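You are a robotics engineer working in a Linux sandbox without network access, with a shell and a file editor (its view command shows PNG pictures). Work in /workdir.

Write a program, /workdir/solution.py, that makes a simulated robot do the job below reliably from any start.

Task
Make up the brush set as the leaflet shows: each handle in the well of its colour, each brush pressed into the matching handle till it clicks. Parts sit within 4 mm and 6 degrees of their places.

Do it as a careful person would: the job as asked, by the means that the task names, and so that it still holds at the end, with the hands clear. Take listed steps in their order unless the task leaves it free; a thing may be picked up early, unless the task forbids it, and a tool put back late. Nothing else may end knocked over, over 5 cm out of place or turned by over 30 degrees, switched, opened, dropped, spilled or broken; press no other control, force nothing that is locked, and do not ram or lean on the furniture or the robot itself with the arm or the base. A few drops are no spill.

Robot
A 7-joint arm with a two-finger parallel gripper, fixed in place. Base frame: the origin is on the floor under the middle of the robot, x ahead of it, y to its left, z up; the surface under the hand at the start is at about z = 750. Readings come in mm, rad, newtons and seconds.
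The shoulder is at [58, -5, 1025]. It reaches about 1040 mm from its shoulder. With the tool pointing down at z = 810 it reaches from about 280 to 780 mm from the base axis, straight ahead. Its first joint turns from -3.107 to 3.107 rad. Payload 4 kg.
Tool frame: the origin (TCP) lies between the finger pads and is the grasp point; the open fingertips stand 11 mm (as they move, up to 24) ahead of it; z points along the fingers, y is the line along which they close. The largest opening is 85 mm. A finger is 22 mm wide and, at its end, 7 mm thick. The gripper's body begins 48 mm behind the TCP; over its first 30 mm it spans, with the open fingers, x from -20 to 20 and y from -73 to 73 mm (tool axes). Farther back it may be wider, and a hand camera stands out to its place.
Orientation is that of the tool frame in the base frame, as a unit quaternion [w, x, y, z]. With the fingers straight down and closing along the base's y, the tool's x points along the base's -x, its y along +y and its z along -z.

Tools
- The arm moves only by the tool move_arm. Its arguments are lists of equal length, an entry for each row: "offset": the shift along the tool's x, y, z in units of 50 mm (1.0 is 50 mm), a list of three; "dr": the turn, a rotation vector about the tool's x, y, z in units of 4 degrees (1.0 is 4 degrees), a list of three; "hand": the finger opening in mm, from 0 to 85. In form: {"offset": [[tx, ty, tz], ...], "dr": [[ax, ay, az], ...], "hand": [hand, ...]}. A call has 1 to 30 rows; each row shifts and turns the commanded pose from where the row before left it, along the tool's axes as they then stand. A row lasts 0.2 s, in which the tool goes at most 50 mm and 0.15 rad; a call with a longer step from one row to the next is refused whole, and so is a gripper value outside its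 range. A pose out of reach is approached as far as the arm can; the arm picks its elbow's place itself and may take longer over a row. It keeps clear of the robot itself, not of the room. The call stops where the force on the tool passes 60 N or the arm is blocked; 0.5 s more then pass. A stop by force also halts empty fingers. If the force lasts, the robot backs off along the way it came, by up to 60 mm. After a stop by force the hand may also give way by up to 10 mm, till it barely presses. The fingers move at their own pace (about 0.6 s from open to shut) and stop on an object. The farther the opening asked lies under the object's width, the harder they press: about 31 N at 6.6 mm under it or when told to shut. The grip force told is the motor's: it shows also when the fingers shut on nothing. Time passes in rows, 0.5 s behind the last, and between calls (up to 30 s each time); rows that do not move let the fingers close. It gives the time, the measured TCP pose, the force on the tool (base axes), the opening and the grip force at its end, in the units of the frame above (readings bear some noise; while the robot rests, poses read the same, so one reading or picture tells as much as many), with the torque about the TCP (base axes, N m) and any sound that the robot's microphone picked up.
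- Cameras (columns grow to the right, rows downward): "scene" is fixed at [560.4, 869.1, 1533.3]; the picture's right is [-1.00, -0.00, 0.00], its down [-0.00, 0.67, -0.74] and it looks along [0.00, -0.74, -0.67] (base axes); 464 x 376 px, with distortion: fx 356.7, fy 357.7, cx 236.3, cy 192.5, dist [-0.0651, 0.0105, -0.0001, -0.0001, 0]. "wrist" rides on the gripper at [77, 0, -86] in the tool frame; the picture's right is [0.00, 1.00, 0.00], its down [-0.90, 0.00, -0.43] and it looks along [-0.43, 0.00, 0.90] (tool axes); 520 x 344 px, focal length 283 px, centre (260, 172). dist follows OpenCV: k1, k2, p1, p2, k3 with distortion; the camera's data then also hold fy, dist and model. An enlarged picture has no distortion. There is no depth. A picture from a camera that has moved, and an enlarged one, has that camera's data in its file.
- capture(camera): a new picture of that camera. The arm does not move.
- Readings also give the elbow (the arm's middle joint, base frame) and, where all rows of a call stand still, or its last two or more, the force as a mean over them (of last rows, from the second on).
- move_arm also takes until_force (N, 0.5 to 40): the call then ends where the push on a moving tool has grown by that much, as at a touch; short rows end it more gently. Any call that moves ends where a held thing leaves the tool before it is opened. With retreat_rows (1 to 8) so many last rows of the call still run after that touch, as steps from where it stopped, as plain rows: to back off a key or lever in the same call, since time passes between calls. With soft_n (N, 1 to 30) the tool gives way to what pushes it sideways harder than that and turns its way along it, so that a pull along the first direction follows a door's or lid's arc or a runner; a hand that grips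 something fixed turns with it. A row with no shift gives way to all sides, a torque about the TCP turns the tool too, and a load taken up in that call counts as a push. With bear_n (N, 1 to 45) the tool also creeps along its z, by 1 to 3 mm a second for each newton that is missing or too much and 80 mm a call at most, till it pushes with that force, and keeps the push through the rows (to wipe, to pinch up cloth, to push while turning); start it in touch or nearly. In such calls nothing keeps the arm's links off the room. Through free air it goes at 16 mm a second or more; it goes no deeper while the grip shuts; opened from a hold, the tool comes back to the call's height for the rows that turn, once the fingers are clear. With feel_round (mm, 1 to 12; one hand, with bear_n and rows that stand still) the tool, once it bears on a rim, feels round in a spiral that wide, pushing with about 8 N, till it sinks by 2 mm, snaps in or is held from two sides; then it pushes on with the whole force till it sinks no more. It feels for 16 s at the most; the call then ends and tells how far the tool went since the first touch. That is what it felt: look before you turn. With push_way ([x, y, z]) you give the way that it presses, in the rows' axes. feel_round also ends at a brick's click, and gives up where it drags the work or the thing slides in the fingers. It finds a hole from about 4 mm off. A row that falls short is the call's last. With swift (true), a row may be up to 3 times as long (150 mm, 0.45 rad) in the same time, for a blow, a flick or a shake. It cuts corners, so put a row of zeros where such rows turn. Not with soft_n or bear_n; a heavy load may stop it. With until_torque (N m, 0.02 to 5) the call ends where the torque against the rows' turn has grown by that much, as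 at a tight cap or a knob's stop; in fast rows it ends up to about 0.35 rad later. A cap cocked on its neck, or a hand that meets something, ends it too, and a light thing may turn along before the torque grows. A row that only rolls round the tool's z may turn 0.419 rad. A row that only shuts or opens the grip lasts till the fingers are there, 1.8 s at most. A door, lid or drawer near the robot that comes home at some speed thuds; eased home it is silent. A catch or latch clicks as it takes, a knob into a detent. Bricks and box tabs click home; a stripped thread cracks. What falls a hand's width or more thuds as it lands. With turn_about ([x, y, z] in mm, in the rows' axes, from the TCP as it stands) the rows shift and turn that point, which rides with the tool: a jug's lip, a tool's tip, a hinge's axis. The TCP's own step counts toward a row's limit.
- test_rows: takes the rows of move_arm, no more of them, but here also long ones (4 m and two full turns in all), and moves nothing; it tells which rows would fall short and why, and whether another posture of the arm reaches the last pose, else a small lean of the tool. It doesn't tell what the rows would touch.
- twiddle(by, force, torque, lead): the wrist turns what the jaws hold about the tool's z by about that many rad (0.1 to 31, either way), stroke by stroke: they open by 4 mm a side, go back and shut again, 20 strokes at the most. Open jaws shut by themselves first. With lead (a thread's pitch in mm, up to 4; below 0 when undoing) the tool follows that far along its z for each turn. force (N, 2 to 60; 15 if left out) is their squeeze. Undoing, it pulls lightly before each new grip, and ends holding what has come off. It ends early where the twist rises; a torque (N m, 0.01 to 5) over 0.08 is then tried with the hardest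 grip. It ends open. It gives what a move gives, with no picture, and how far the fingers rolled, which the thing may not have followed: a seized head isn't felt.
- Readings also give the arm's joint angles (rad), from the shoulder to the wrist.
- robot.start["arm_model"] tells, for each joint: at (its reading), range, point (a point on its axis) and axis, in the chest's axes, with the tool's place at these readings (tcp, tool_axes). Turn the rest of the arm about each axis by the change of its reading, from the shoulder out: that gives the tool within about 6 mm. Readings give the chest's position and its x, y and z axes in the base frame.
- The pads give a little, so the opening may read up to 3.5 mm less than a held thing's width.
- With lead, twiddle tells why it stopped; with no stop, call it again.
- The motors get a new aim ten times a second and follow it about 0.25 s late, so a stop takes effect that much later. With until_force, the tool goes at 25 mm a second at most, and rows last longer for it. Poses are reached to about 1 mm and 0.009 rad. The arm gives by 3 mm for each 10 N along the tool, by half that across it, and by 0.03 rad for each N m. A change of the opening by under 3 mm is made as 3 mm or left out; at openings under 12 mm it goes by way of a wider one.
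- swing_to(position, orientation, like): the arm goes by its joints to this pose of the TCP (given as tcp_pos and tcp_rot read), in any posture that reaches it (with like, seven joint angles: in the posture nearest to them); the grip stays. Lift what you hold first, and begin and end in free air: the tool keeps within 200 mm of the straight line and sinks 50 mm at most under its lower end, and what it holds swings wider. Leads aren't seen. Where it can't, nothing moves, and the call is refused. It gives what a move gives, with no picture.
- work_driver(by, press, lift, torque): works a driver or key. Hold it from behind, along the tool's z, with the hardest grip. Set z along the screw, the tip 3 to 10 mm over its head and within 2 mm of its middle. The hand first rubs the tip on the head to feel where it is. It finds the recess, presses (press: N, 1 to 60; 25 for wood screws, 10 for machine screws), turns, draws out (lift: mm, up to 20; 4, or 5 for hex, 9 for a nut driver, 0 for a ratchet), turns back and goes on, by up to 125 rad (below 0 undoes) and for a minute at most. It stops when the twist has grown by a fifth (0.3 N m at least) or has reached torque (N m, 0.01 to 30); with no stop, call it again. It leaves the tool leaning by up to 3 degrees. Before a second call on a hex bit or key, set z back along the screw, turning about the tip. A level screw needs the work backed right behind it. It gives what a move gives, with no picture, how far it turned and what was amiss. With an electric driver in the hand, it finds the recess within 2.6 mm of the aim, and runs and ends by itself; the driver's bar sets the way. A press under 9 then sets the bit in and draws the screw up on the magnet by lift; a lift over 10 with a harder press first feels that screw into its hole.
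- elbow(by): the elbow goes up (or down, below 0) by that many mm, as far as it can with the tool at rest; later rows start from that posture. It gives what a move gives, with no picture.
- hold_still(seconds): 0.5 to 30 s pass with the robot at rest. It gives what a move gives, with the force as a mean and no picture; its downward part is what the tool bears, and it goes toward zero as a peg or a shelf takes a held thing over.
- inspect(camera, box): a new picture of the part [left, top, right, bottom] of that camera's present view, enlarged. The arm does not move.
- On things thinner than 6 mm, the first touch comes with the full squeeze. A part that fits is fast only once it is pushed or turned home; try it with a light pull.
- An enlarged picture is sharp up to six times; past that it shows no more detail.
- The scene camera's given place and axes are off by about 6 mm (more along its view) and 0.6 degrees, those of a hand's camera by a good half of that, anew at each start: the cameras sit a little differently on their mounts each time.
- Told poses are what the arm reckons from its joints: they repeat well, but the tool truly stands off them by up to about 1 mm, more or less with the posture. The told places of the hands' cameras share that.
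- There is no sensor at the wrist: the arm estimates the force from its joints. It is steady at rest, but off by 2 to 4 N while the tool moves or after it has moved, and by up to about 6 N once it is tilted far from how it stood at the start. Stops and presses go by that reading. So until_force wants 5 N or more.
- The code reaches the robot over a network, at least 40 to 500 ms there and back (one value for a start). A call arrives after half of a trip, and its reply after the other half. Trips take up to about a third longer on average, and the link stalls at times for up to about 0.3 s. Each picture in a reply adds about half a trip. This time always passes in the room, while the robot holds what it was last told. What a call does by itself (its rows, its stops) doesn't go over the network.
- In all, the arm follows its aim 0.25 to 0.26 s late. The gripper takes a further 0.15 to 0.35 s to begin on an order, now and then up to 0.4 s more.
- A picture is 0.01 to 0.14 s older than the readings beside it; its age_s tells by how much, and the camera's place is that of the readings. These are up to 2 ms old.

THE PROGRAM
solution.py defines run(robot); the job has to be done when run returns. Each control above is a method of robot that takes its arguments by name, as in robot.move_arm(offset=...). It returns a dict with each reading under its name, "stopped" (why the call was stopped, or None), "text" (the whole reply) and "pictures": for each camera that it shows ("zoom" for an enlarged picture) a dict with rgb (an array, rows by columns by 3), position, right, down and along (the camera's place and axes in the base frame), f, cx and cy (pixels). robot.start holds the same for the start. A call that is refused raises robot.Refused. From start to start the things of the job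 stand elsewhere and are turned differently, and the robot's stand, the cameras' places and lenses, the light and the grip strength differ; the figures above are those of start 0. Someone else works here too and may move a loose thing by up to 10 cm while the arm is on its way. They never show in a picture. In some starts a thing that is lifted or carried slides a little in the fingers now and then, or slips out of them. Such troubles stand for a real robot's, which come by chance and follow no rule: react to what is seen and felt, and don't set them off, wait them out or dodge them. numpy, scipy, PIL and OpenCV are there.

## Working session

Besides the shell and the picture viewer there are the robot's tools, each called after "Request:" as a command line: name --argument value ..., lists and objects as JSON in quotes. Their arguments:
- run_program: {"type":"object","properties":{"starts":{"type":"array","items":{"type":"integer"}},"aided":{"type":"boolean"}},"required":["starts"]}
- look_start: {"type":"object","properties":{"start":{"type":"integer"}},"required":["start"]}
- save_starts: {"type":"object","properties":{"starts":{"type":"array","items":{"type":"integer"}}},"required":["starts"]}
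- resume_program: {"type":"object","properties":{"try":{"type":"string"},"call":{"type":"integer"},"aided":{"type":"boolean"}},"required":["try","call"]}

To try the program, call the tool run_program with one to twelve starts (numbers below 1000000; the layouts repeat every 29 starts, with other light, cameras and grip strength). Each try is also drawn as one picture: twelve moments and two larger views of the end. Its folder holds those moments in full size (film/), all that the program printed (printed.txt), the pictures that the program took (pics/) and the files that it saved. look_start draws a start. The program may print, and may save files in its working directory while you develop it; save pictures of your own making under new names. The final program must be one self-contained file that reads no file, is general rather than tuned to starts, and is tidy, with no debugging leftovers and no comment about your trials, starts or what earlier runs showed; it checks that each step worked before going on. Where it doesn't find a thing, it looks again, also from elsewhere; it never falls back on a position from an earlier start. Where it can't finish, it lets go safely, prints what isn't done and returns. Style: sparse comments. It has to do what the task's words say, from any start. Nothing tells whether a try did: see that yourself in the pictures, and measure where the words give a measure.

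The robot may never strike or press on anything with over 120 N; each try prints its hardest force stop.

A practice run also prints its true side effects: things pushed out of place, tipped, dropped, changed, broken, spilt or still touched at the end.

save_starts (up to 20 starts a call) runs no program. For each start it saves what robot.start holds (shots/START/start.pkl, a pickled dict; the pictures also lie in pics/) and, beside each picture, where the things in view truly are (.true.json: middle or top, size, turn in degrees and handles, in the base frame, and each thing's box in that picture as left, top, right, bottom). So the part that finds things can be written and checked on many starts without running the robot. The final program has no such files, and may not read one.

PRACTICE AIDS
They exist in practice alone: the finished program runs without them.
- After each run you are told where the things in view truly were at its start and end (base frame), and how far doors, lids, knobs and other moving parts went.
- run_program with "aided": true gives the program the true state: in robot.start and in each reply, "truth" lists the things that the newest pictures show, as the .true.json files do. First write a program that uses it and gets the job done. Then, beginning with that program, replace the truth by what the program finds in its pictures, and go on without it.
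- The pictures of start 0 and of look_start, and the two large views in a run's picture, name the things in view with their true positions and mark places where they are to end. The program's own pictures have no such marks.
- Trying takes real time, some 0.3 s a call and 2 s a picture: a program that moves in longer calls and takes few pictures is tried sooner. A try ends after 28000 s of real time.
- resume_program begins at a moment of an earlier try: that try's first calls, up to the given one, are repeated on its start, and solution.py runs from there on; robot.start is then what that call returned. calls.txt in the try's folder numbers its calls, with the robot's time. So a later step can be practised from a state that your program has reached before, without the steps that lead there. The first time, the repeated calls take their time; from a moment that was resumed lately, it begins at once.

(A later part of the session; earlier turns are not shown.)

```bash
cd /workdir; wc -l src/*; cut -c1-210 runs/012_start0/log.txt
```

```text
  116 src/10_base.py
  144 src/15_shapes.py
  113 src/20_arm.py
  229 src/30_view.py
  193 src/40_find.py
  135 src/50_plan.py
  416 src/60_job.py
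 1346 total
  27.9 kit [729.6 130.7 749.1] [ 3.508e+00 -6.610e-01 -4.300e-02 -6.000e-03  2.000e-03 -8.000e-03] [1.02 1.   1.02]
  68.5 survey 11 [('red handle', [-251.0, 226.0, 12.0], [-0.0, 0.0, 1.0]), ('purple brush', [-171.0, -80.0, 31.0], [-0.8, -0.6, -0.0]), ('blue handle', [-8.0, 205.0, 12.0], [-0.0, -0.0, 1.0]), ('yellow brush', 
  92.4 examine red handle 0.95 0.76 err [-0.4  1.1 -1. ] tilt 0/0
  97.1 plan red handle 5.9 [28.  0. 54.] [-0.5   0.   -0.87] 34.0
 109.0 held 0.83 [-0.2  0.2  0.9] [ 0.007  0.004 -0.004] err [ 0.4  1.1 -1.3] tilt 1/0
 109.0 well [-0.2  0.7  0.1]
 114.5 aligned [-0.2 -0.3  5.6] [-0.002  0.001  1.   ]
 117.5 pushed 26.2 [-0.9  1.6  3.5] 
 121.8 confirm red handle 0.91 [-0.  0.  0.] [0.002 0.    1.   ] err [-0.5  0.7 -0.9] tilt 0/0
 130.2 examine orange handle 0.91 0.84 err [-0.5  1.2 -0.9] tilt 0/0
 135.1 plan orange handle 5.9 [28.  0. 54.] [-0.5   0.   -0.87] 34.0
 153.1 held 0.85 [ 0.3 -0.5  0. ] [-0.002  0.008  0.001] err [-0.5  1.2 -1.2] tilt 0/0
 153.1 well [-0.4 -0.9  0.8]
 158.9 aligned [ 0.5 -0.1  5.3] [ 0.001 -0.003  1.   ]
 161.8 pushed 26.3 [-0.9  0.8  3.7] 
 166.0 confirm orange handle 0.91 [-0.4  0.2 -0.5] [-0.001  0.002  1.   ] err [ 0.2  0.9 -1.5] tilt 0/0
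 175.5 examine yellow handle 0.94 0.37 err [-0.3  0.7 -0.9] tilt 0/0
 180.4 plan yellow handle 5.9 [28.  0. 54.] [-0.5   0.   -0.87] 34.0
 193.2 held 0.81 [-0.4 -0.2 -0.4] [0.    0.011 0.   ] err [-0.3  1.1 -0.6] tilt 1/0
 193.2 well [-0.5 -0.7  0.8]
 198.9 aligned [0.5 0.2 5. ] [-0.001  0.002  1.   ]
 201.8 pushed 26.4 [-1.7  1.3  3.9] 
 206.1 confirm yellow handle 0.91 [-0.1  0.  -0.2] [0.002 0.005 1.   ] err [-0.4  0.9 -1.1] tilt 0/0
 216.0 examine green handle 0.95 0.6 err [-0.6  0.6 -0.9] tilt 0/0
 220.6 plan green handle 5.9 [28.  0. 54.] [-0.5   0.   -0.87] 34.0
 234.5 held 0.83 [-0.  0. -0.] [-0.001 -0.     0.   ] err [-0.4  1.3 -1.5] tilt 0/0
 234.5 well [-0.5 -1.1  0.7]
 240.0 aligned [ 0.1 -0.2  4.9] [-0.001 -0.002  1.   ]
 243.0 pushed 26.7 [-1.1 -0.9  3. ] 
 247.2 confirm green handle 0.91 [ 0.1 -0.1 -0.4] [-0.009  0.004  1.   ] err [ 0.5  0.8 -1.4] tilt 1/0
 256.7 examine blue handle 0.95 0.74 err [-0.4  0.5 -0.9] tilt 0/0
 261.5 plan blue handle 5.9 [28.  0. 54.] [-0.5   0.   -0.87] 34.0
 274.5 held 0.87 [1.1 1.4 1.8] [ 0.003 -0.005 -0.002] err [ 0.   0.5 -1.5] tilt 0/0
 274.5 well [-0.2 -0.5  0.3]
 278.8 aligned [-0.3  0.1  5.1] [0.001 0.002 1.   ]
 281.7 pushed 26.5 [0.4 0.2 4.1] 
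 285.9 confirm blue handle 0.91 [ 0.1 -0.4 -0.5] [0.007 0.008 1.   ] err [ 0.1  0.6 -1.4] tilt 1/0
 296.5 examine purple handle 0.95 0.56 err [-0.4  0.8 -1. ] tilt 0/0
 301.7 plan purple handle 5.5 [28.  0. 60.] [-0.5   0.   -0.87] 34.0
 315.1 held 0.85 [0.2 0.8 1.2] [ 0.005 -0.001 -0.003] err [-0.4  1.2 -1.3] tilt 0/0
 315.1 well [-0.4 -0.3  0.3]
 318.5 aligned [2.5 2.2 8.9] [-0.004 -0.004  1.   ]
 320.6   reply stopped in row 7: the force on the tool changed by as much as was asked; the commanded pose now lies on the row's line, as far along as the tool got [] [735.  13. 856.] [-1.7 -0.3  3.2]
 320.6 pushed 4.6 [-1.7 -0.3  3.2] stopped in row 7: the force on the tool changed by as much as was asked; the commanded pose now lies on the row's line, as far along as the tool got
 322.2 held 0.86 [-0.7 -0.4 -0.2] [ 0.006  0.003 -0.003] err [ 0.6  1.  -1.4] tilt 1/0
 322.2 well [-0.1 -0.1  0.4]
 326.8 aligned [-0.3 -0.3  4.9] [-0.002 -0.005  1.   ]
 329.7 pushed 26.7 [-0.5 -0.5  3. ] 
 333.5 confirm purple handle 0.91 [-0.   0.  -0.6] [-0.001  0.002  1.   ] err [ 0.6  1.8 -1.5] tilt 0/0
 342.9 examine red brush 0.93 0.54 err [ 0.1  0.7 -0.2] tilt 0/0
 347.4 plan red brush 5.9 [50.  0. 98.] [-0.5   0.   -0.87] 28.0
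 361.3 held 0.77 [-0.1 -0.7  0.2] [ 0.004  0.006 -0.002] err [ 0.   1.1 -0.8] tilt 0/0
 361.3 socket [0. 0. 0.] [ 0.  -0.8 -0. ] 0.87 err [-0.5 -0.  -0.9] tilt 0/0
 365.9 aligned [0.4 0.1 4.7] [-0.003 -0.002  1.   ]
 368.0 pushed 12.9 [-0.7 -0.8  6.9] 
 370.4   reply stopped in row 8: the force on the tool changed by as much as was asked; the commanded pose now lies on the row's line, as far along as the tool got ['heard: snap'] [734. 244. 932.] [-1.8 -1.8  3
 370.4 press 0.0 [-1.8 -1.8  3.9] True 0.0
 374.7 confirm red brush 0.76 [ 0.6  0.3 -0.5] [-0.009  0.003  1.   ] err [ 0.6  1.2 -2. ] tilt 1/0
 386.2 examine orange brush 0.94 1.08 err [-0.6  0.4  0.7] tilt 0/0
 390.8 plan orange brush 5.9 [50.  0. 92.] [-0.5   0.   -0.87] 32.0
 405.7 held 0.78 [ 0.5 -0.2  0.9] [ 0.001  0.004 -0.001] err [-0.7  0.2 -0.7] tilt 1/0
 405.7 socket [-0.2 -0.1 -0. ] [-0.5 -0.6 -0.1] 0.87 err [ 0.2  0.2 -1. ] tilt 0/0
 411.3 aligned [-0.5 -0.6  4.5] [0.001 0.001 1.   ]
 413.4 pushed 12.8 [-0.3 -1.   4. ] 
 415.9   reply stopped in row 8: the force on the tool changed by as much as was asked; the commanded pose now lies on the row's line, as far along as the tool got ['heard: snap'] [737. 197. 928.] [-2.5 -0.9  4
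 415.9 press 0.0 [-2.5 -0.9  4.1] True 0.0
 420.4 confirm orange brush 0.78 [-0.2  0.1 -1.3] [-0.002 -0.     1.   ] err [ 0.2  0.8 -2.7] tilt 0/0
 430.5 examine yellow brush 0.94 0.92 err [-0.3  0.1 -0.2] tilt 0/0
 430.5 TROUBLE the purple brush has moved
 481.4 survey 11 [('purple brush', [-164.0, -91.0, 31.0], [-0.8, -0.6, -0.0]), ('yellow brush', [-130.0, -218.0, 15.0], [0.0, -0.0, 1.0]), ('blue brush', [-39.0, -469.0, 16.0], [-0.8, 0.6, -0.0]), ('green brush
 493.9 examine yellow brush 0.94 0.97 err [ 0.7  1.  -0. ] tilt 0/0
 498.8 plan yellow brush 5.9 [50.  0. 98.] [-0.5   0.   -0.87] 36.0
 517.9 held 0.82 [ 0.3 -0.1 -0. ] [-0.002  0.009  0.001] err [-0.1  1.1 -1.1] tilt 1/0
 517.9 socket [-0.2 -0.3  0.7] [-0.3 -0.1  0.6] 0.87 err [-0.7  0.6 -0.3] tilt 0/0
 523.5 aligned [ 0.  -0.3  5.1] [-0.002  0.001  1.   ]
 525.6 pushed 13.5 [-2.3 -0.8  4.8] 
 528.3   reply stopped in row 8: the force on the tool changed by as much as was asked; the commanded pose now lies on the row's line, as far along as the tool got ['heard: snap'] [736. 150. 933.] [-2.9  1.6  4
 528.3 press 0.7 [-2.9  1.6  4.4] True 0.0
 532.5 confirm yellow brush 0.78 [-0.5  0.3  0.5] [-0.    -0.002  1.   ] err [ 0.1  0.9 -0.9] tilt 0/0
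 542.4 examine green brush 0.94 1.63 err [-0.5 -0.4  0.3] tilt 0/0
 546.8 plan green brush 5.8 [50.  0. 98.] [-0.5   0.   -0.87] 41.0
 558.4 held 0.82 [-0.4 -0.3  0.6] [ 0.005  0.006 -0.003] err [-0.1  0.4 -0.6] tilt 1/0
 558.4 socket [-0.4 -1.5  1.7] [-1.  -1.6  1.7] 0.83 err [-0.2 -0.8  0.7] tilt 0/0
 564.0 aligned [0.1 0.4 5. ] [-0.002 -0.008  1.   ]
 566.1 pushed 13.9 [-1.3  0.9  5.5] 
 568.7   reply stopped in row 8: the force on the tool changed by as much as was asked; the commanded pose now lies on the row's line, as far along as the tool got ['heard: snap'] [735. 101. 933.] [-2.6 -0.4  3
 568.7 press 1.1 [-2.6 -0.4  3.6] True 0.0
 572.5 confirm green brush 0.77 [-0.1 -0.6 -0.4] [0.001 0.004 1.   ] err [ 0.7  1.4 -1.8] tilt 0/0
 584.5 examine blue brush 0.93 1.6 err [ 0.2  0.6 -0.9] tilt 90/90
 588.8 plan blue brush 5.4 [35.  0. 77.] [-0.5   0.   -0.87] 46.0
 603.3 held 0.22 [-6.4  0.6 16.1] [ 0.17  -0.022 -0.077] err [  2.5   2.1 -12.2] tilt 11/0
 603.3 TROUBLE the blue brush does not show in the hand
 614.0   reply stopped in row 7: the force on the tool changed by as much as was asked; the commanded pose now lies on the row's line, as far along as the tool got [] [550. 165. 785.] [-1.1  0.6  4.9]
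 661.4 survey 11 [('purple brush', [-164.0, -90.0, 31.0], [-0.8, -0.6, -0.0]), ('blue brush', [-98.0, 56.0, 27.0], [-0.9, -0.3, -0.0])]
 675.8 examine blue brush 0.9 0.85 err [ 0.2 -0.2  0.1] tilt 90/90
 680.4 plan blue brush 4.2 [54.  0. 61.] [-0.77  0.   -0.64] 46.0
 695.9 held 0.21 [ 8.7  0.4 -3.5] [-0.11  -0.007  0.157] err [ 1.6  3.  -5.3] tilt 11/0
 695.9 TROUBLE the blue brush does not show in the hand
 707.4   reply stopped in row 8: the force on the tool changed by as much as was asked; the commanded pose now lies on the row's line, as far along as the tool got [] [359. 397. 777.] [-0.9  0.7  5.2]
 753.0 survey 11 [('purple brush', [-164.0, -91.0, 31.0], [-0.8, -0.6, -0.0]), ('blue brush', [-322.0, 331.0, 17.0], [-0.6, -0.8, -0.0])]
 766.7 examine blue brush 0.95 2.06 err [-0.6  0.3  0.4] tilt 90/90
 771.2 plan blue brush 3.7 [69.  0. 56.] [-0.87  0.   -0.5 ] 46.0
 787.4 held 0.73 [ 1.6 -0.3 -2. ] [-0.01   0.009  0.018] err [-0.7  0.4 -1.1] tilt 1/1
 787.4 socket [-0.3 -0.3  0.1] [ 0. -1.  0.] None err [-0.4 -0.1 -0.9] tilt 0/0
 792.9 aligned [ 0.  -0.5  5.3] [ 0.001 -0.002  1.   ]
 795.0 pushed 12.7 [-3.  -0.8  7.2] 
 797.3   reply stopped in row 8: the force on the tool changed by as much as was asked; the commanded pose now lies on the row's line, as far along as the tool got ['heard: snap'] [734.  48. 911.] [-3.2 -0.6  5
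 797.3 press -0.1 [-3.2 -0.6  5.1] True 0.0
 801.6 confirm blue brush 0.68 [ 0.2 -1.  -0.2] [-0.001  0.012  1.   ] err [ 0.9  1.4 -1.6] tilt 1/0
 813.6 examine purple brush 0.93 1.54 err [ 0.3 -0.3  0. ] tilt 90/90
 818.5 plan purple brush 4.0 [77.  0. 80.] [-0.77  0.   -0.64] 52.0
 833.6 held 0.81 [1.2 1.3 0.9] [-0.002 -0.006  0.003] err [ 0.2  0.3 -1.2] tilt 0/1
 833.6 socket [-0.  -0.2  0.5] [-0.7 -0.9  0.4] 0.75 err [ 0.2  1.  -0.6] tilt 0/0
 839.0 aligned [0.  0.2 5.7] [ 0.005 -0.001  1.   ]
 841.1 pushed 14.0 [-1.4 -0.6  3.1] 
 843.6   reply stopped in row 8: the force on the tool changed by as much as was asked; the commanded pose now lies on the row's line, as far along as the tool got ['heard: snap'] [735.   4. 934.] [-2.8 -0.5  1
 843.6 press 1.0 [-2.8 -0.5  1.7] True 0.0
 847.8 confirm purple brush 0.87 [ 0.3  0.4 -0.5] [-0.005 -0.003  1.   ] err [ 0.7  1.9 -1.9] tilt 0/0
 861.5 cpu 62.91
```

View /workdir/runs/012_start0/film.png

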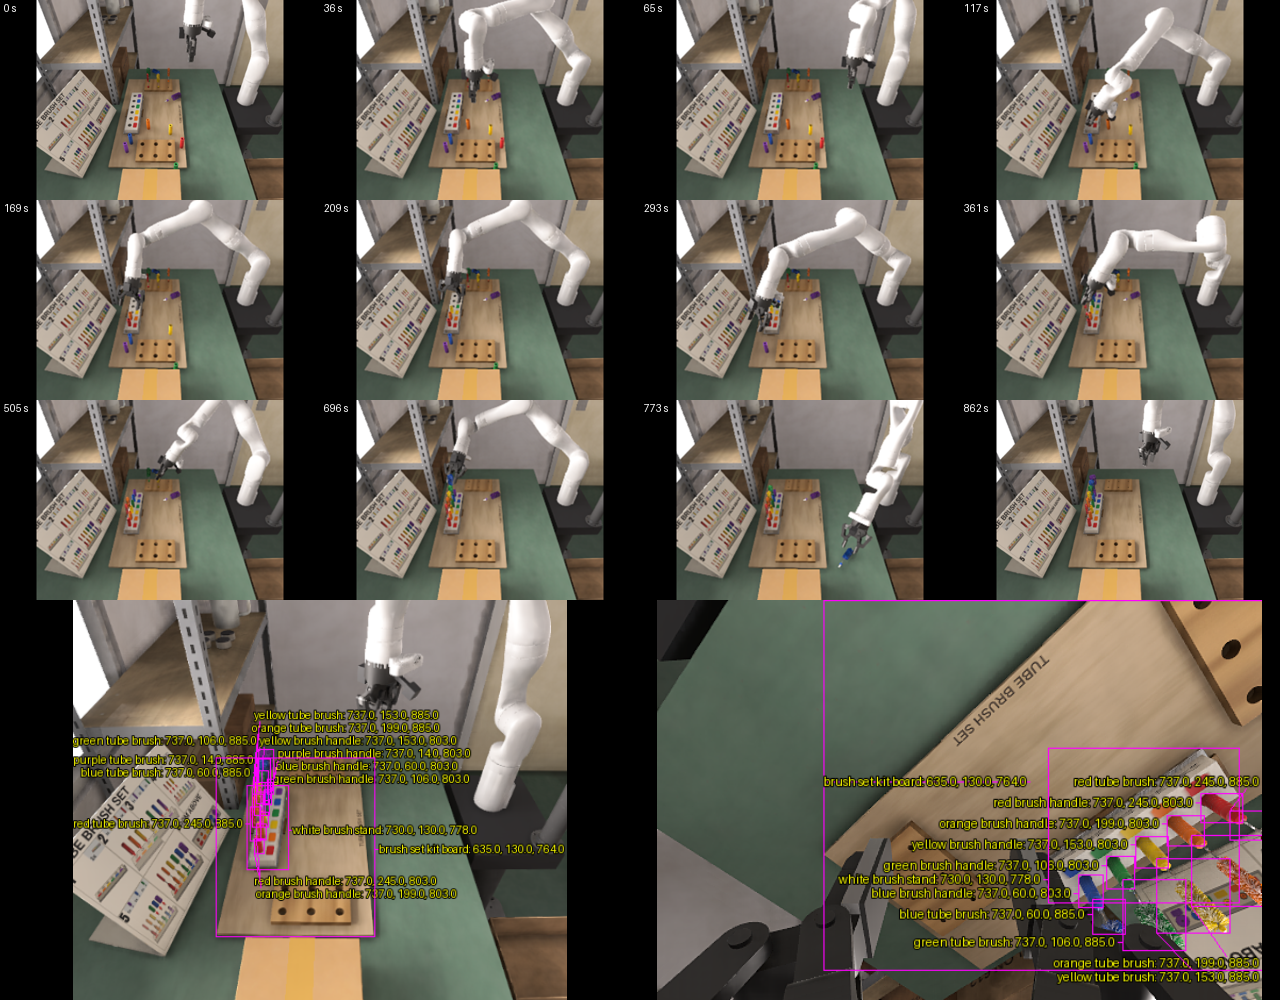

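```bash
cd /workdir && ls . src dev tmp runs && wc -l src/*.py && cat build.sh
```

```text
.:
__pycache__
build.sh
dev
pics
runs
shots
solution.py
src
start0
tmp

dev:
base0.py
base1.py
dbg.py
devio.py
dump.py
e1.py
e2.py
e3.py
e4.py
e5.py
e6.py
env.py
t_stand.py

runs:
002_start1
004_start0
005_start0
006_start0
007_start0
008_start0
009_start18
010_start13
010_start16
011_start12
011_start14
011_start19
011_start2
011_start20
011_start21
011_start26
011_start28
011_start6
011_start7
012_start0

src:
10_base.py
15_shapes.py
20_arm.py
30_view.py
40_find.py
50_plan.py
60_job.py

tmp:
a.png
col.npz
col.py
col2.py
colplot.py
colplot2.py
found.pkl
g1.py
ik.py
m.png
m0.png
m12.png
m18.png
m2.png
m24.png
m6.png
mont.py
st1.py
t1.py
t2.py
t3.py
t4.py
t5.py
t6.py
t7.py
t8.py
tile.py
wb.py
  116 src/10_base.py
  144 src/15_shapes.py
  113 src/20_arm.py
  229 src/30_view.py
  193 src/40_find.py
  135 src/50_plan.py
  416 src/60_job.py
 1346 total
#!/bin/sh
# build.sh dev|final
cd /workdir
if [ "$1" = final ]; then cat src/[0-9]*.py | grep -v '^ *dbg[_a-z]*(' > solution.py
else cat src/[0-9]*.py dev/dbg.py > solution.py; fi
python3 -m py_compile solution.py && wc -l solution.py
```

```bash
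cd /workdir && cat src/10_base.py src/15_shapes.py src/20_arm.py
```

```text
"""Makes up the tube brush set: handles into their wells, then brushes into the handles."""
from collections import Counter
from dataclasses import dataclass, replace
from functools import lru_cache
from itertools import product

import cv2
import numpy as np
from scipy import ndimage
from scipy.optimize import least_squares
from scipy.spatial.transform import Rotation

COLOURS = ("red", "orange", "yellow", "green", "blue", "purple")
TABLE_Z = 750.0

# Kit sizes in mm. Kit frame: origin on the table under the stand's middle, x to the back, y to the red end.
STAND_TOP, WELL_FLOOR, BOARD_TOP, RACK_TOP = 44.0, 18.0, 12.0, 28.0
WELL_X, WELL_R, PITCH = 8.0, 9.65, 46.0
LABEL_X, LABEL_HALF = -18.5, (9.5, 15.5)
PAINT = np.array([[.80, .15, .17], [.95, .48, .15], [.95, .80, .20], [.22, .62, .33], [.18, .37, .78], [.48, .22, .66]])
BOARD = (-270, -330, -50), (80, 330, BOARD_TOP)
RACKS = ((-220, -305, 0), (-40, -195, RACK_TOP)), ((-220, 195, 0), (-40, 305, RACK_TOP))
STAND = (-40, -150, 0), (40, 150, STAND_TOP)
BACKDROP = (115, -900, 0), (400, 900, 900)
CARTON_SIZE = (220.0, 240.0, 110.0)
HANDLE_LENGTH, HANDLE_R, GROOVE_PITCH = 70.0, 9.0, 5.0
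HANDLE_RINGS = [(0.0, 7.3), (2.0, 8.7), (20.0, 9.0), (69.0, 9.0), (70.0, 8.0)]
BRUSH_LENGTH, PLUG_LENGTH, BRISTLES = 121.0, 14.0, (57.0, 114.0)
BRISTLE_R = (6.0, 8.0, 10.0, 12.5, 15.0, 18.0)
COLLAR = [(14.0, 6.0), (22.5, 6.0), (25.0, 3.5)]
BEAD = [(114.0, 2.7), (118.0, 2.7), (120.0, 1.9), (121.0, 0.5)]

# For each colour, the least saturation at each hue; wood and cardboard lie between orange and yellow.
TINTS = (((-16, -10, 8, 11), (1, .32, .32, .4)), ((11, 19, 21.5, 23.5, 27, 31), (.4, .4, .55, .72, .76, 1)),
         ((34, 38, 40.5, 50, 66), (1, .66, .52, .54, .44)), ((66, 80, 150, 165), (.36, .26, .25, 1)),
         ((190, 200, 248), (1, .2, .17)), ((252, 300, 335, 344), (.17, .17, .25, 1)))
PLAIN, HIDDEN = 6, 7
BOARD_PAINT = np.array([1.18, 1.0, 0.8])

# Camera stations over the kit (x, y, turn); the second round is for what the first has missed.
SURVEYS = (((-130, 300), (-130, 100), (-130, -100), (-130, -300), (-260, -340), (-260, -120), (-260, 100),
            (-260, 320), (-390, 280), (-390, 0), (-390, -280)),
           ((-330, -330, -1.6), (-130, -400, -1.6), (-20, -330, -1.6), (-130, -60, -1.6), (-330, 60, -1.6),
            (-330, 380, -1.6), (-160, 400, -1.6), (-20, 300, -1.6), (-20, 0, -1.6)))
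HOVER = 24
NUDGES = ((0, 0), (0, 0), (2, 0), (-2, 0), (0, 2), (0, -2))

UP = np.array([0.0, 0.0, 1.0])
DOWN = np.diag([-1.0, 1.0, -1.0])


def vec(*values):
    return np.array(values, float)


def unit(v):
    return v / np.maximum(np.linalg.norm(v, axis=-1, keepdims=True), 1e-9)


def turn(rotvec):
    return Rotation.from_rotvec(rotvec).as_matrix()


def rotvec(matrix):
    return Rotation.from_matrix(matrix).as_rotvec()


def wrap(angle):
    return (angle + np.pi) % (2 * np.pi) - np.pi


def heading(v):
    return np.arctan2(v[..., 1], v[..., 0])


def across(axis):
    """Two unit vectors at right angles to the axis and to each other."""
    first = unit(np.cross(axis, UP if abs(axis[2]) < 0.9 else vec(1, 0, 0)))
    return first, np.cross(axis, first)


def aimed(azimuth, lean):
    """Tool axes for fingers that lean from straight down towards the azimuth, camera on the low side."""
    return turn(UP * azimuth) @ turn(vec(0, -lean, 0)) @ DOWN


def well_y(colour):
    return PITCH * (2.5 - colour)


@dataclass
class Pose:
    pos: np.ndarray
    rot: np.ndarray

    def out(self, points):
        return self.pos + np.asarray(points, float) @ self.rot.T

    def into(self, points):
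        return (np.asarray(points, float) - self.pos) @ self.rot

    def moved(self, shift):
        return Pose(self.pos + shift, self.rot)

    def at_height(self, z):
        return Pose(vec(self.pos[0], self.pos[1], z), self.rot)

    @property
    def yaw(self):
        return heading(self.rot[:, 0])


class Trouble(Exception):
    """A step did not work as planned."""




@dataclass
class Part:
    """A handle or a brush. The axis runs from the foot, which goes in first, to the top."""
    brush: bool
    colour: int
    foot: np.ndarray
    axis: np.ndarray

    @property
    def key(self):
        return self.brush, self.colour

    @property
    def name(self):
        return COLOURS[self.colour] + (" brush" if self.brush else " handle")

    @property
    def length(self):
        return BRUSH_LENGTH if self.brush else HANDLE_LENGTH

    @property
    def radius(self):
        return BRISTLE_R[self.colour] if self.brush else HANDLE_R

    @property
    def body(self):
        """The stretch of the axis that the fingers can take."""
        return BRISTLES if self.brush else (0.0, HANDLE_LENGTH)

    @property
    def middle(self):
        return self.at(self.length / 2)

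    @property
    def pieces(self):
        """The coloured convex pieces, as rings (place on the axis, radius); the body comes first."""
        if self.brush:
            low, high, radius = *BRISTLES, self.radius - 0.3
            return [[(low, 0.6 * radius), (low + 2, radius), (high - 2, radius), (high, 0.6 * radius)], COLLAR, BEAD]
        return [HANDLE_RINGS]

    @property
    def slabs(self):
        """The whole part as short cylinders, two rings each."""
        cuts = np.linspace(*self.body, 5)
        slabs = [[(low, self.radius), (high, self.radius)] for low, high in zip(cuts, cuts[1:])]
        if self.brush:
            slabs += [[(0, 3.5), (PLUG_LENGTH, 3.5)], COLLAR[::2], [(25, 2), (BRISTLES[0], 2)], BEAD[::2]]
        return slabs

    @property
    def skin(self):
        return np.vstack([self.rings(slab, 12) for slab in self.slabs])

    def at(self, place):
        return self.foot + np.multiply.outer(place, self.axis)

    def rings(self, rings, count=24, grow=0.0):
        angles = np.arange(count) * 2 * np.pi / count
        circle = np.column_stack([np.cos(angles), np.sin(angles)]) @ across(self.axis)
        return np.vstack([self.at(place) + (radius + grow) * circle for place, radius in rings])

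    def out(self, pose):
        return replace(self, foot=pose.out(self.foot), axis=pose.rot @ self.axis)

    def into(self, pose):
        return replace(self, foot=pose.into(self.foot), axis=self.axis @ pose.rot)

    def distance(self, point):
        return np.linalg.norm(point - self.at(np.clip((point - self.foot) @ self.axis, 0, self.length)))

    def gap(self, other):
        """The larger of the distances between the two parts' like ends."""
        return max(np.linalg.norm(self.at(s) - other.at(s)) for s in (0, self.length))


@dataclass
class Box:
    frame: Pose
    low: tuple
    high: tuple

    @property
    def lid(self):
        (x0, y0, _), (x1, y1, top) = self.low, self.high
        return self.frame.out([[x0, y0, top], [x1, y0, top], [x1, y1, top], [x0, y1, top]])

    def top_at(self, points):
        local = self.frame.into(points)[..., :2]
        inside = ((local > self.low[:2]) & (local < self.high[:2])).all(-1)
        return np.where(inside, self.frame.pos[2] + self.high[2], self.frame.pos[2])

    def hides(self, eye, points):
        """Whether the box stands between the eye and each point."""
        start = self.frame.into(eye)
        ways = self.frame.into(points) - start + 1e-6
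        low, high = (np.add(self.low, 1.5) - start) / ways, (np.subtract(self.high, 1.5) - start) / ways
        return np.minimum(low, high).max(-1) < np.minimum(np.maximum(low, high).min(-1), 1)


def finger_tip(opening):
    """How far the fingertips stand ahead of the TCP: the fingers shut along an arc."""
    return np.sqrt(57.5 ** 2 - (opening / 2 - 5.5) ** 2) - 33


def finger_sections(opening):
    """Cross-sections of both fingers in the tool frame: z, x from, x to, y from, y to."""
    tip, half = finger_tip(opening), opening / 2
    finger = np.array([[tip, -11, 11, half, half + 7], [tip - 7, -11, 11, half, half + 14],
                       [tip - 32, -11, 11, half, half + 16], [tip - 43, -14, 14, half, half + 32],
                       [tip - 60, -20, 20, half, half + 33], [-72, -20, 20, 0, max(66, half + 31)]])
    return [finger, finger * [1, 1, 1, -1, -1]]


HAND_SECTIONS = [np.array(sections, float) for sections in (
    [[-46, -20, 20, -38, 38], [-72, -20, 20, -66, 66], [-95, -38, 38, -45, 45], [-340, -45, 45, -45, 45]],
    [[-82, -57, 0, -25, 25], [-127, -57, 0, -25, 25]],
    [[-68, 60, 75, -16, 16], [-82, 20, 98, -16, 16], [-120, 20, 98, -16, 16]],
    [[-133, 0, 78, -50, 50], [-177, 0, 78, -50, 50]])]


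def corners(sections):
    return sections[:, [[1, 3, 0], [2, 3, 0], [2, 4, 0], [1, 4, 0]]]


def surface(solids, spacing):
    points = []
    for sections in solids:
        for near, far in zip(sections, sections[1:]):
            sizes = np.abs([far[0] - near[0], far[2] - far[1], far[4] - far[3]])
            grid = np.stack(np.meshgrid(*(np.linspace(0, 1, int(size / spacing) + 2) for size in sizes)), -1)
            t, u, v = grid[(grid % 1 == 0).any(-1)].T
            z, x0, x1, y0, y1 = (near + t[:, None] * (far - near)).T
            points.append(np.column_stack([x0 + u * (x1 - x0), y0 + v * (y1 - y0), z]))
    return np.vstack(points)


@lru_cache(maxsize=32)
def hand_skin(*openings):
    """Points on the hand in the tool frame, with the fingers at each of the openings."""
    fingers = [finger for opening in openings for finger in finger_sections(opening)]
    return np.unique(np.vstack([surface(fingers, 9.0), surface(HAND_SECTIONS, 16.0)]).round(1), axis=0)
def lean_and_yaw(rot):
    axis = np.cross(-UP, rot[:, 2])
    lean = unit(axis) * np.arctan2(np.linalg.norm(axis), -rot[2, 2])
    return lean, heading((turn(-lean) @ rot @ DOWN)[:, 0])


def between(start, end, winding=0, step=50.0, arc=False):
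    """Poses from start (left out) to end, straight or round the base. The roll takes so many extra turns."""
    (lean0, yaw0), (lean1, yaw1) = lean_and_yaw(start.rot), lean_and_yaw(end.rot)
    roll = wrap(yaw1 - yaw0) + 2 * np.pi * winding
    angle = np.hypot(roll, np.linalg.norm(lean1 - lean0)) + 0.3 * np.linalg.norm(lean1 - lean0)
    sweep = wrap(heading(end.pos) - heading(start.pos)) if arc else 0.0
    way = turn(-UP * sweep) @ end.pos - start.pos
    length = np.linalg.norm(way) + abs(sweep) * max(np.hypot(*start.pos[:2]), np.hypot(*end.pos[:2]))
    count = max(1, int(np.ceil(max(length / step, angle / 0.14))))
    return [Pose(turn(UP * sweep * s) @ (start.pos + s * way),
                 turn(lean0 + s * (lean1 - lean0)) @ turn(UP * (yaw0 + s * roll)) @ DOWN)
            for s in np.arange(1, count + 1) / count]


class Arm:
    """Keeps track of the commanded pose and turns lists of poses into rows."""

    def __init__(self, robot):
        self.robot = robot
        self.hand = 85.0
        self.clicked = False
        self.take(robot.start)
        self.aim = self.pose
        model = robot.start["arm_model"]
        joints = np.array(model["point"]) + robot.start["chest position"]
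        self.shoulder = joints[1]
        self.span = np.linalg.norm(joints[3] - joints[1]) + np.linalg.norm(joints[5] - joints[3])
        self.hand_length = np.linalg.norm(np.subtract(model["point"][5], model["tcp"]))

    def take(self, reply):
        w, x, y, z = reply["tcp_rot"]
        self.pose = Pose(np.array(reply["tcp_pos"], float), Rotation.from_quat([x, y, z, w]).as_matrix())
        self.force = np.array(reply["contact_force"], float)
        self.opening = reply["opening"]
        self.joints = np.array(reply["joint angles"], float)
        self.stopped = reply["stopped"] or ""
        self.clicked |= "snap" in reply["text"] or "click" in reply["text"]
        dbg_reply(self, reply)

    def slack(self, pos, rot):
        """How far the wrist stays inside the arm's span, in mm."""
        return self.span - np.linalg.norm(pos - self.hand_length * rot[..., 2] - self.shoulder, axis=-1)

    def windings(self, end):
        """Extra turns of the roll on the way to the pose, those first that suit the last joint's range."""
        roll = wrap(lean_and_yaw(end.rot)[1] - lean_and_yaw(self.aim.rot)[1])
        after = self.joints[6] + roll - wrap(heading(end.pos) - heading(self.aim.pos))
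        other = -1 if after > 0 else 1
        return (0, other) if abs(after) < np.pi + 0.2 else (other, 0)

    def rows(self, poses):
        pairs = list(zip([self.aim] + poses, poses))
        return dict(offset=[(a.into(b.pos) / 50).tolist() for a, b in pairs],
                    dr=[(np.degrees(rotvec(a.rot.T @ b.rot)) / 4).tolist() for a, b in pairs],
                    hand=[float(self.hand)] * len(poses))

    def can_follow(self, poses):
        kept = [poses[i] for i in np.unique(np.linspace(0, len(poses) - 1, 30).round().astype(int))]
        try:
            return "fall short" not in self.robot.test_rows(**self.rows(kept))["text"]
        except self.robot.Refused:
            return False

    def follow(self, poses, **options):
        """Runs through the poses, one a row. False if the call was stopped."""
        for first in range(0, len(poses), 30):
            chunk = poses[first:first + 30]
            start = self.aim
            self.take(self.robot.move_arm(**self.rows(chunk), **options))
            self.aim = chunk[-1]
            if "row's line" in self.stopped:
                way = unit(self.aim.pos - start.pos)
                self.aim = Pose(start.pos + way * (way @ (self.pose.pos - start.pos)), self.aim.rot)
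            elif self.stopped:
                self.aim = self.pose
            if self.stopped:
                return False
        return True

    def line(self, end, step=25.0, **options):
        return self.follow(between(self.aim, end, step=step), **options)

    def shift(self, by, step=25.0, **options):
        return self.line(self.aim.moved(by), step, **options)

    def grip(self, opening):
        self.hand = opening
        self.follow([self.aim])

    def home_in(self, goal):
        """Brings the measured pose to the goal, in free air."""
        self.line(goal, 8.0)
        for _ in range(2):
            error = goal.pos - self.pose.pos
            if 0.5 < np.linalg.norm(error) < 5:
                self.follow([self.aim.moved(error + 3 * UP), self.aim.moved(error)])

    def swing(self, end, like):
        x, y, z, w = Rotation.from_matrix(end.rot).as_quat().tolist()
        try:
            self.take(self.robot.swing_to(position=end.pos.tolist(), orientation=[w, x, y, z], like=like))
        except self.robot.Refused:
            return False
        self.aim = self.pose
        return not self.stopped
```

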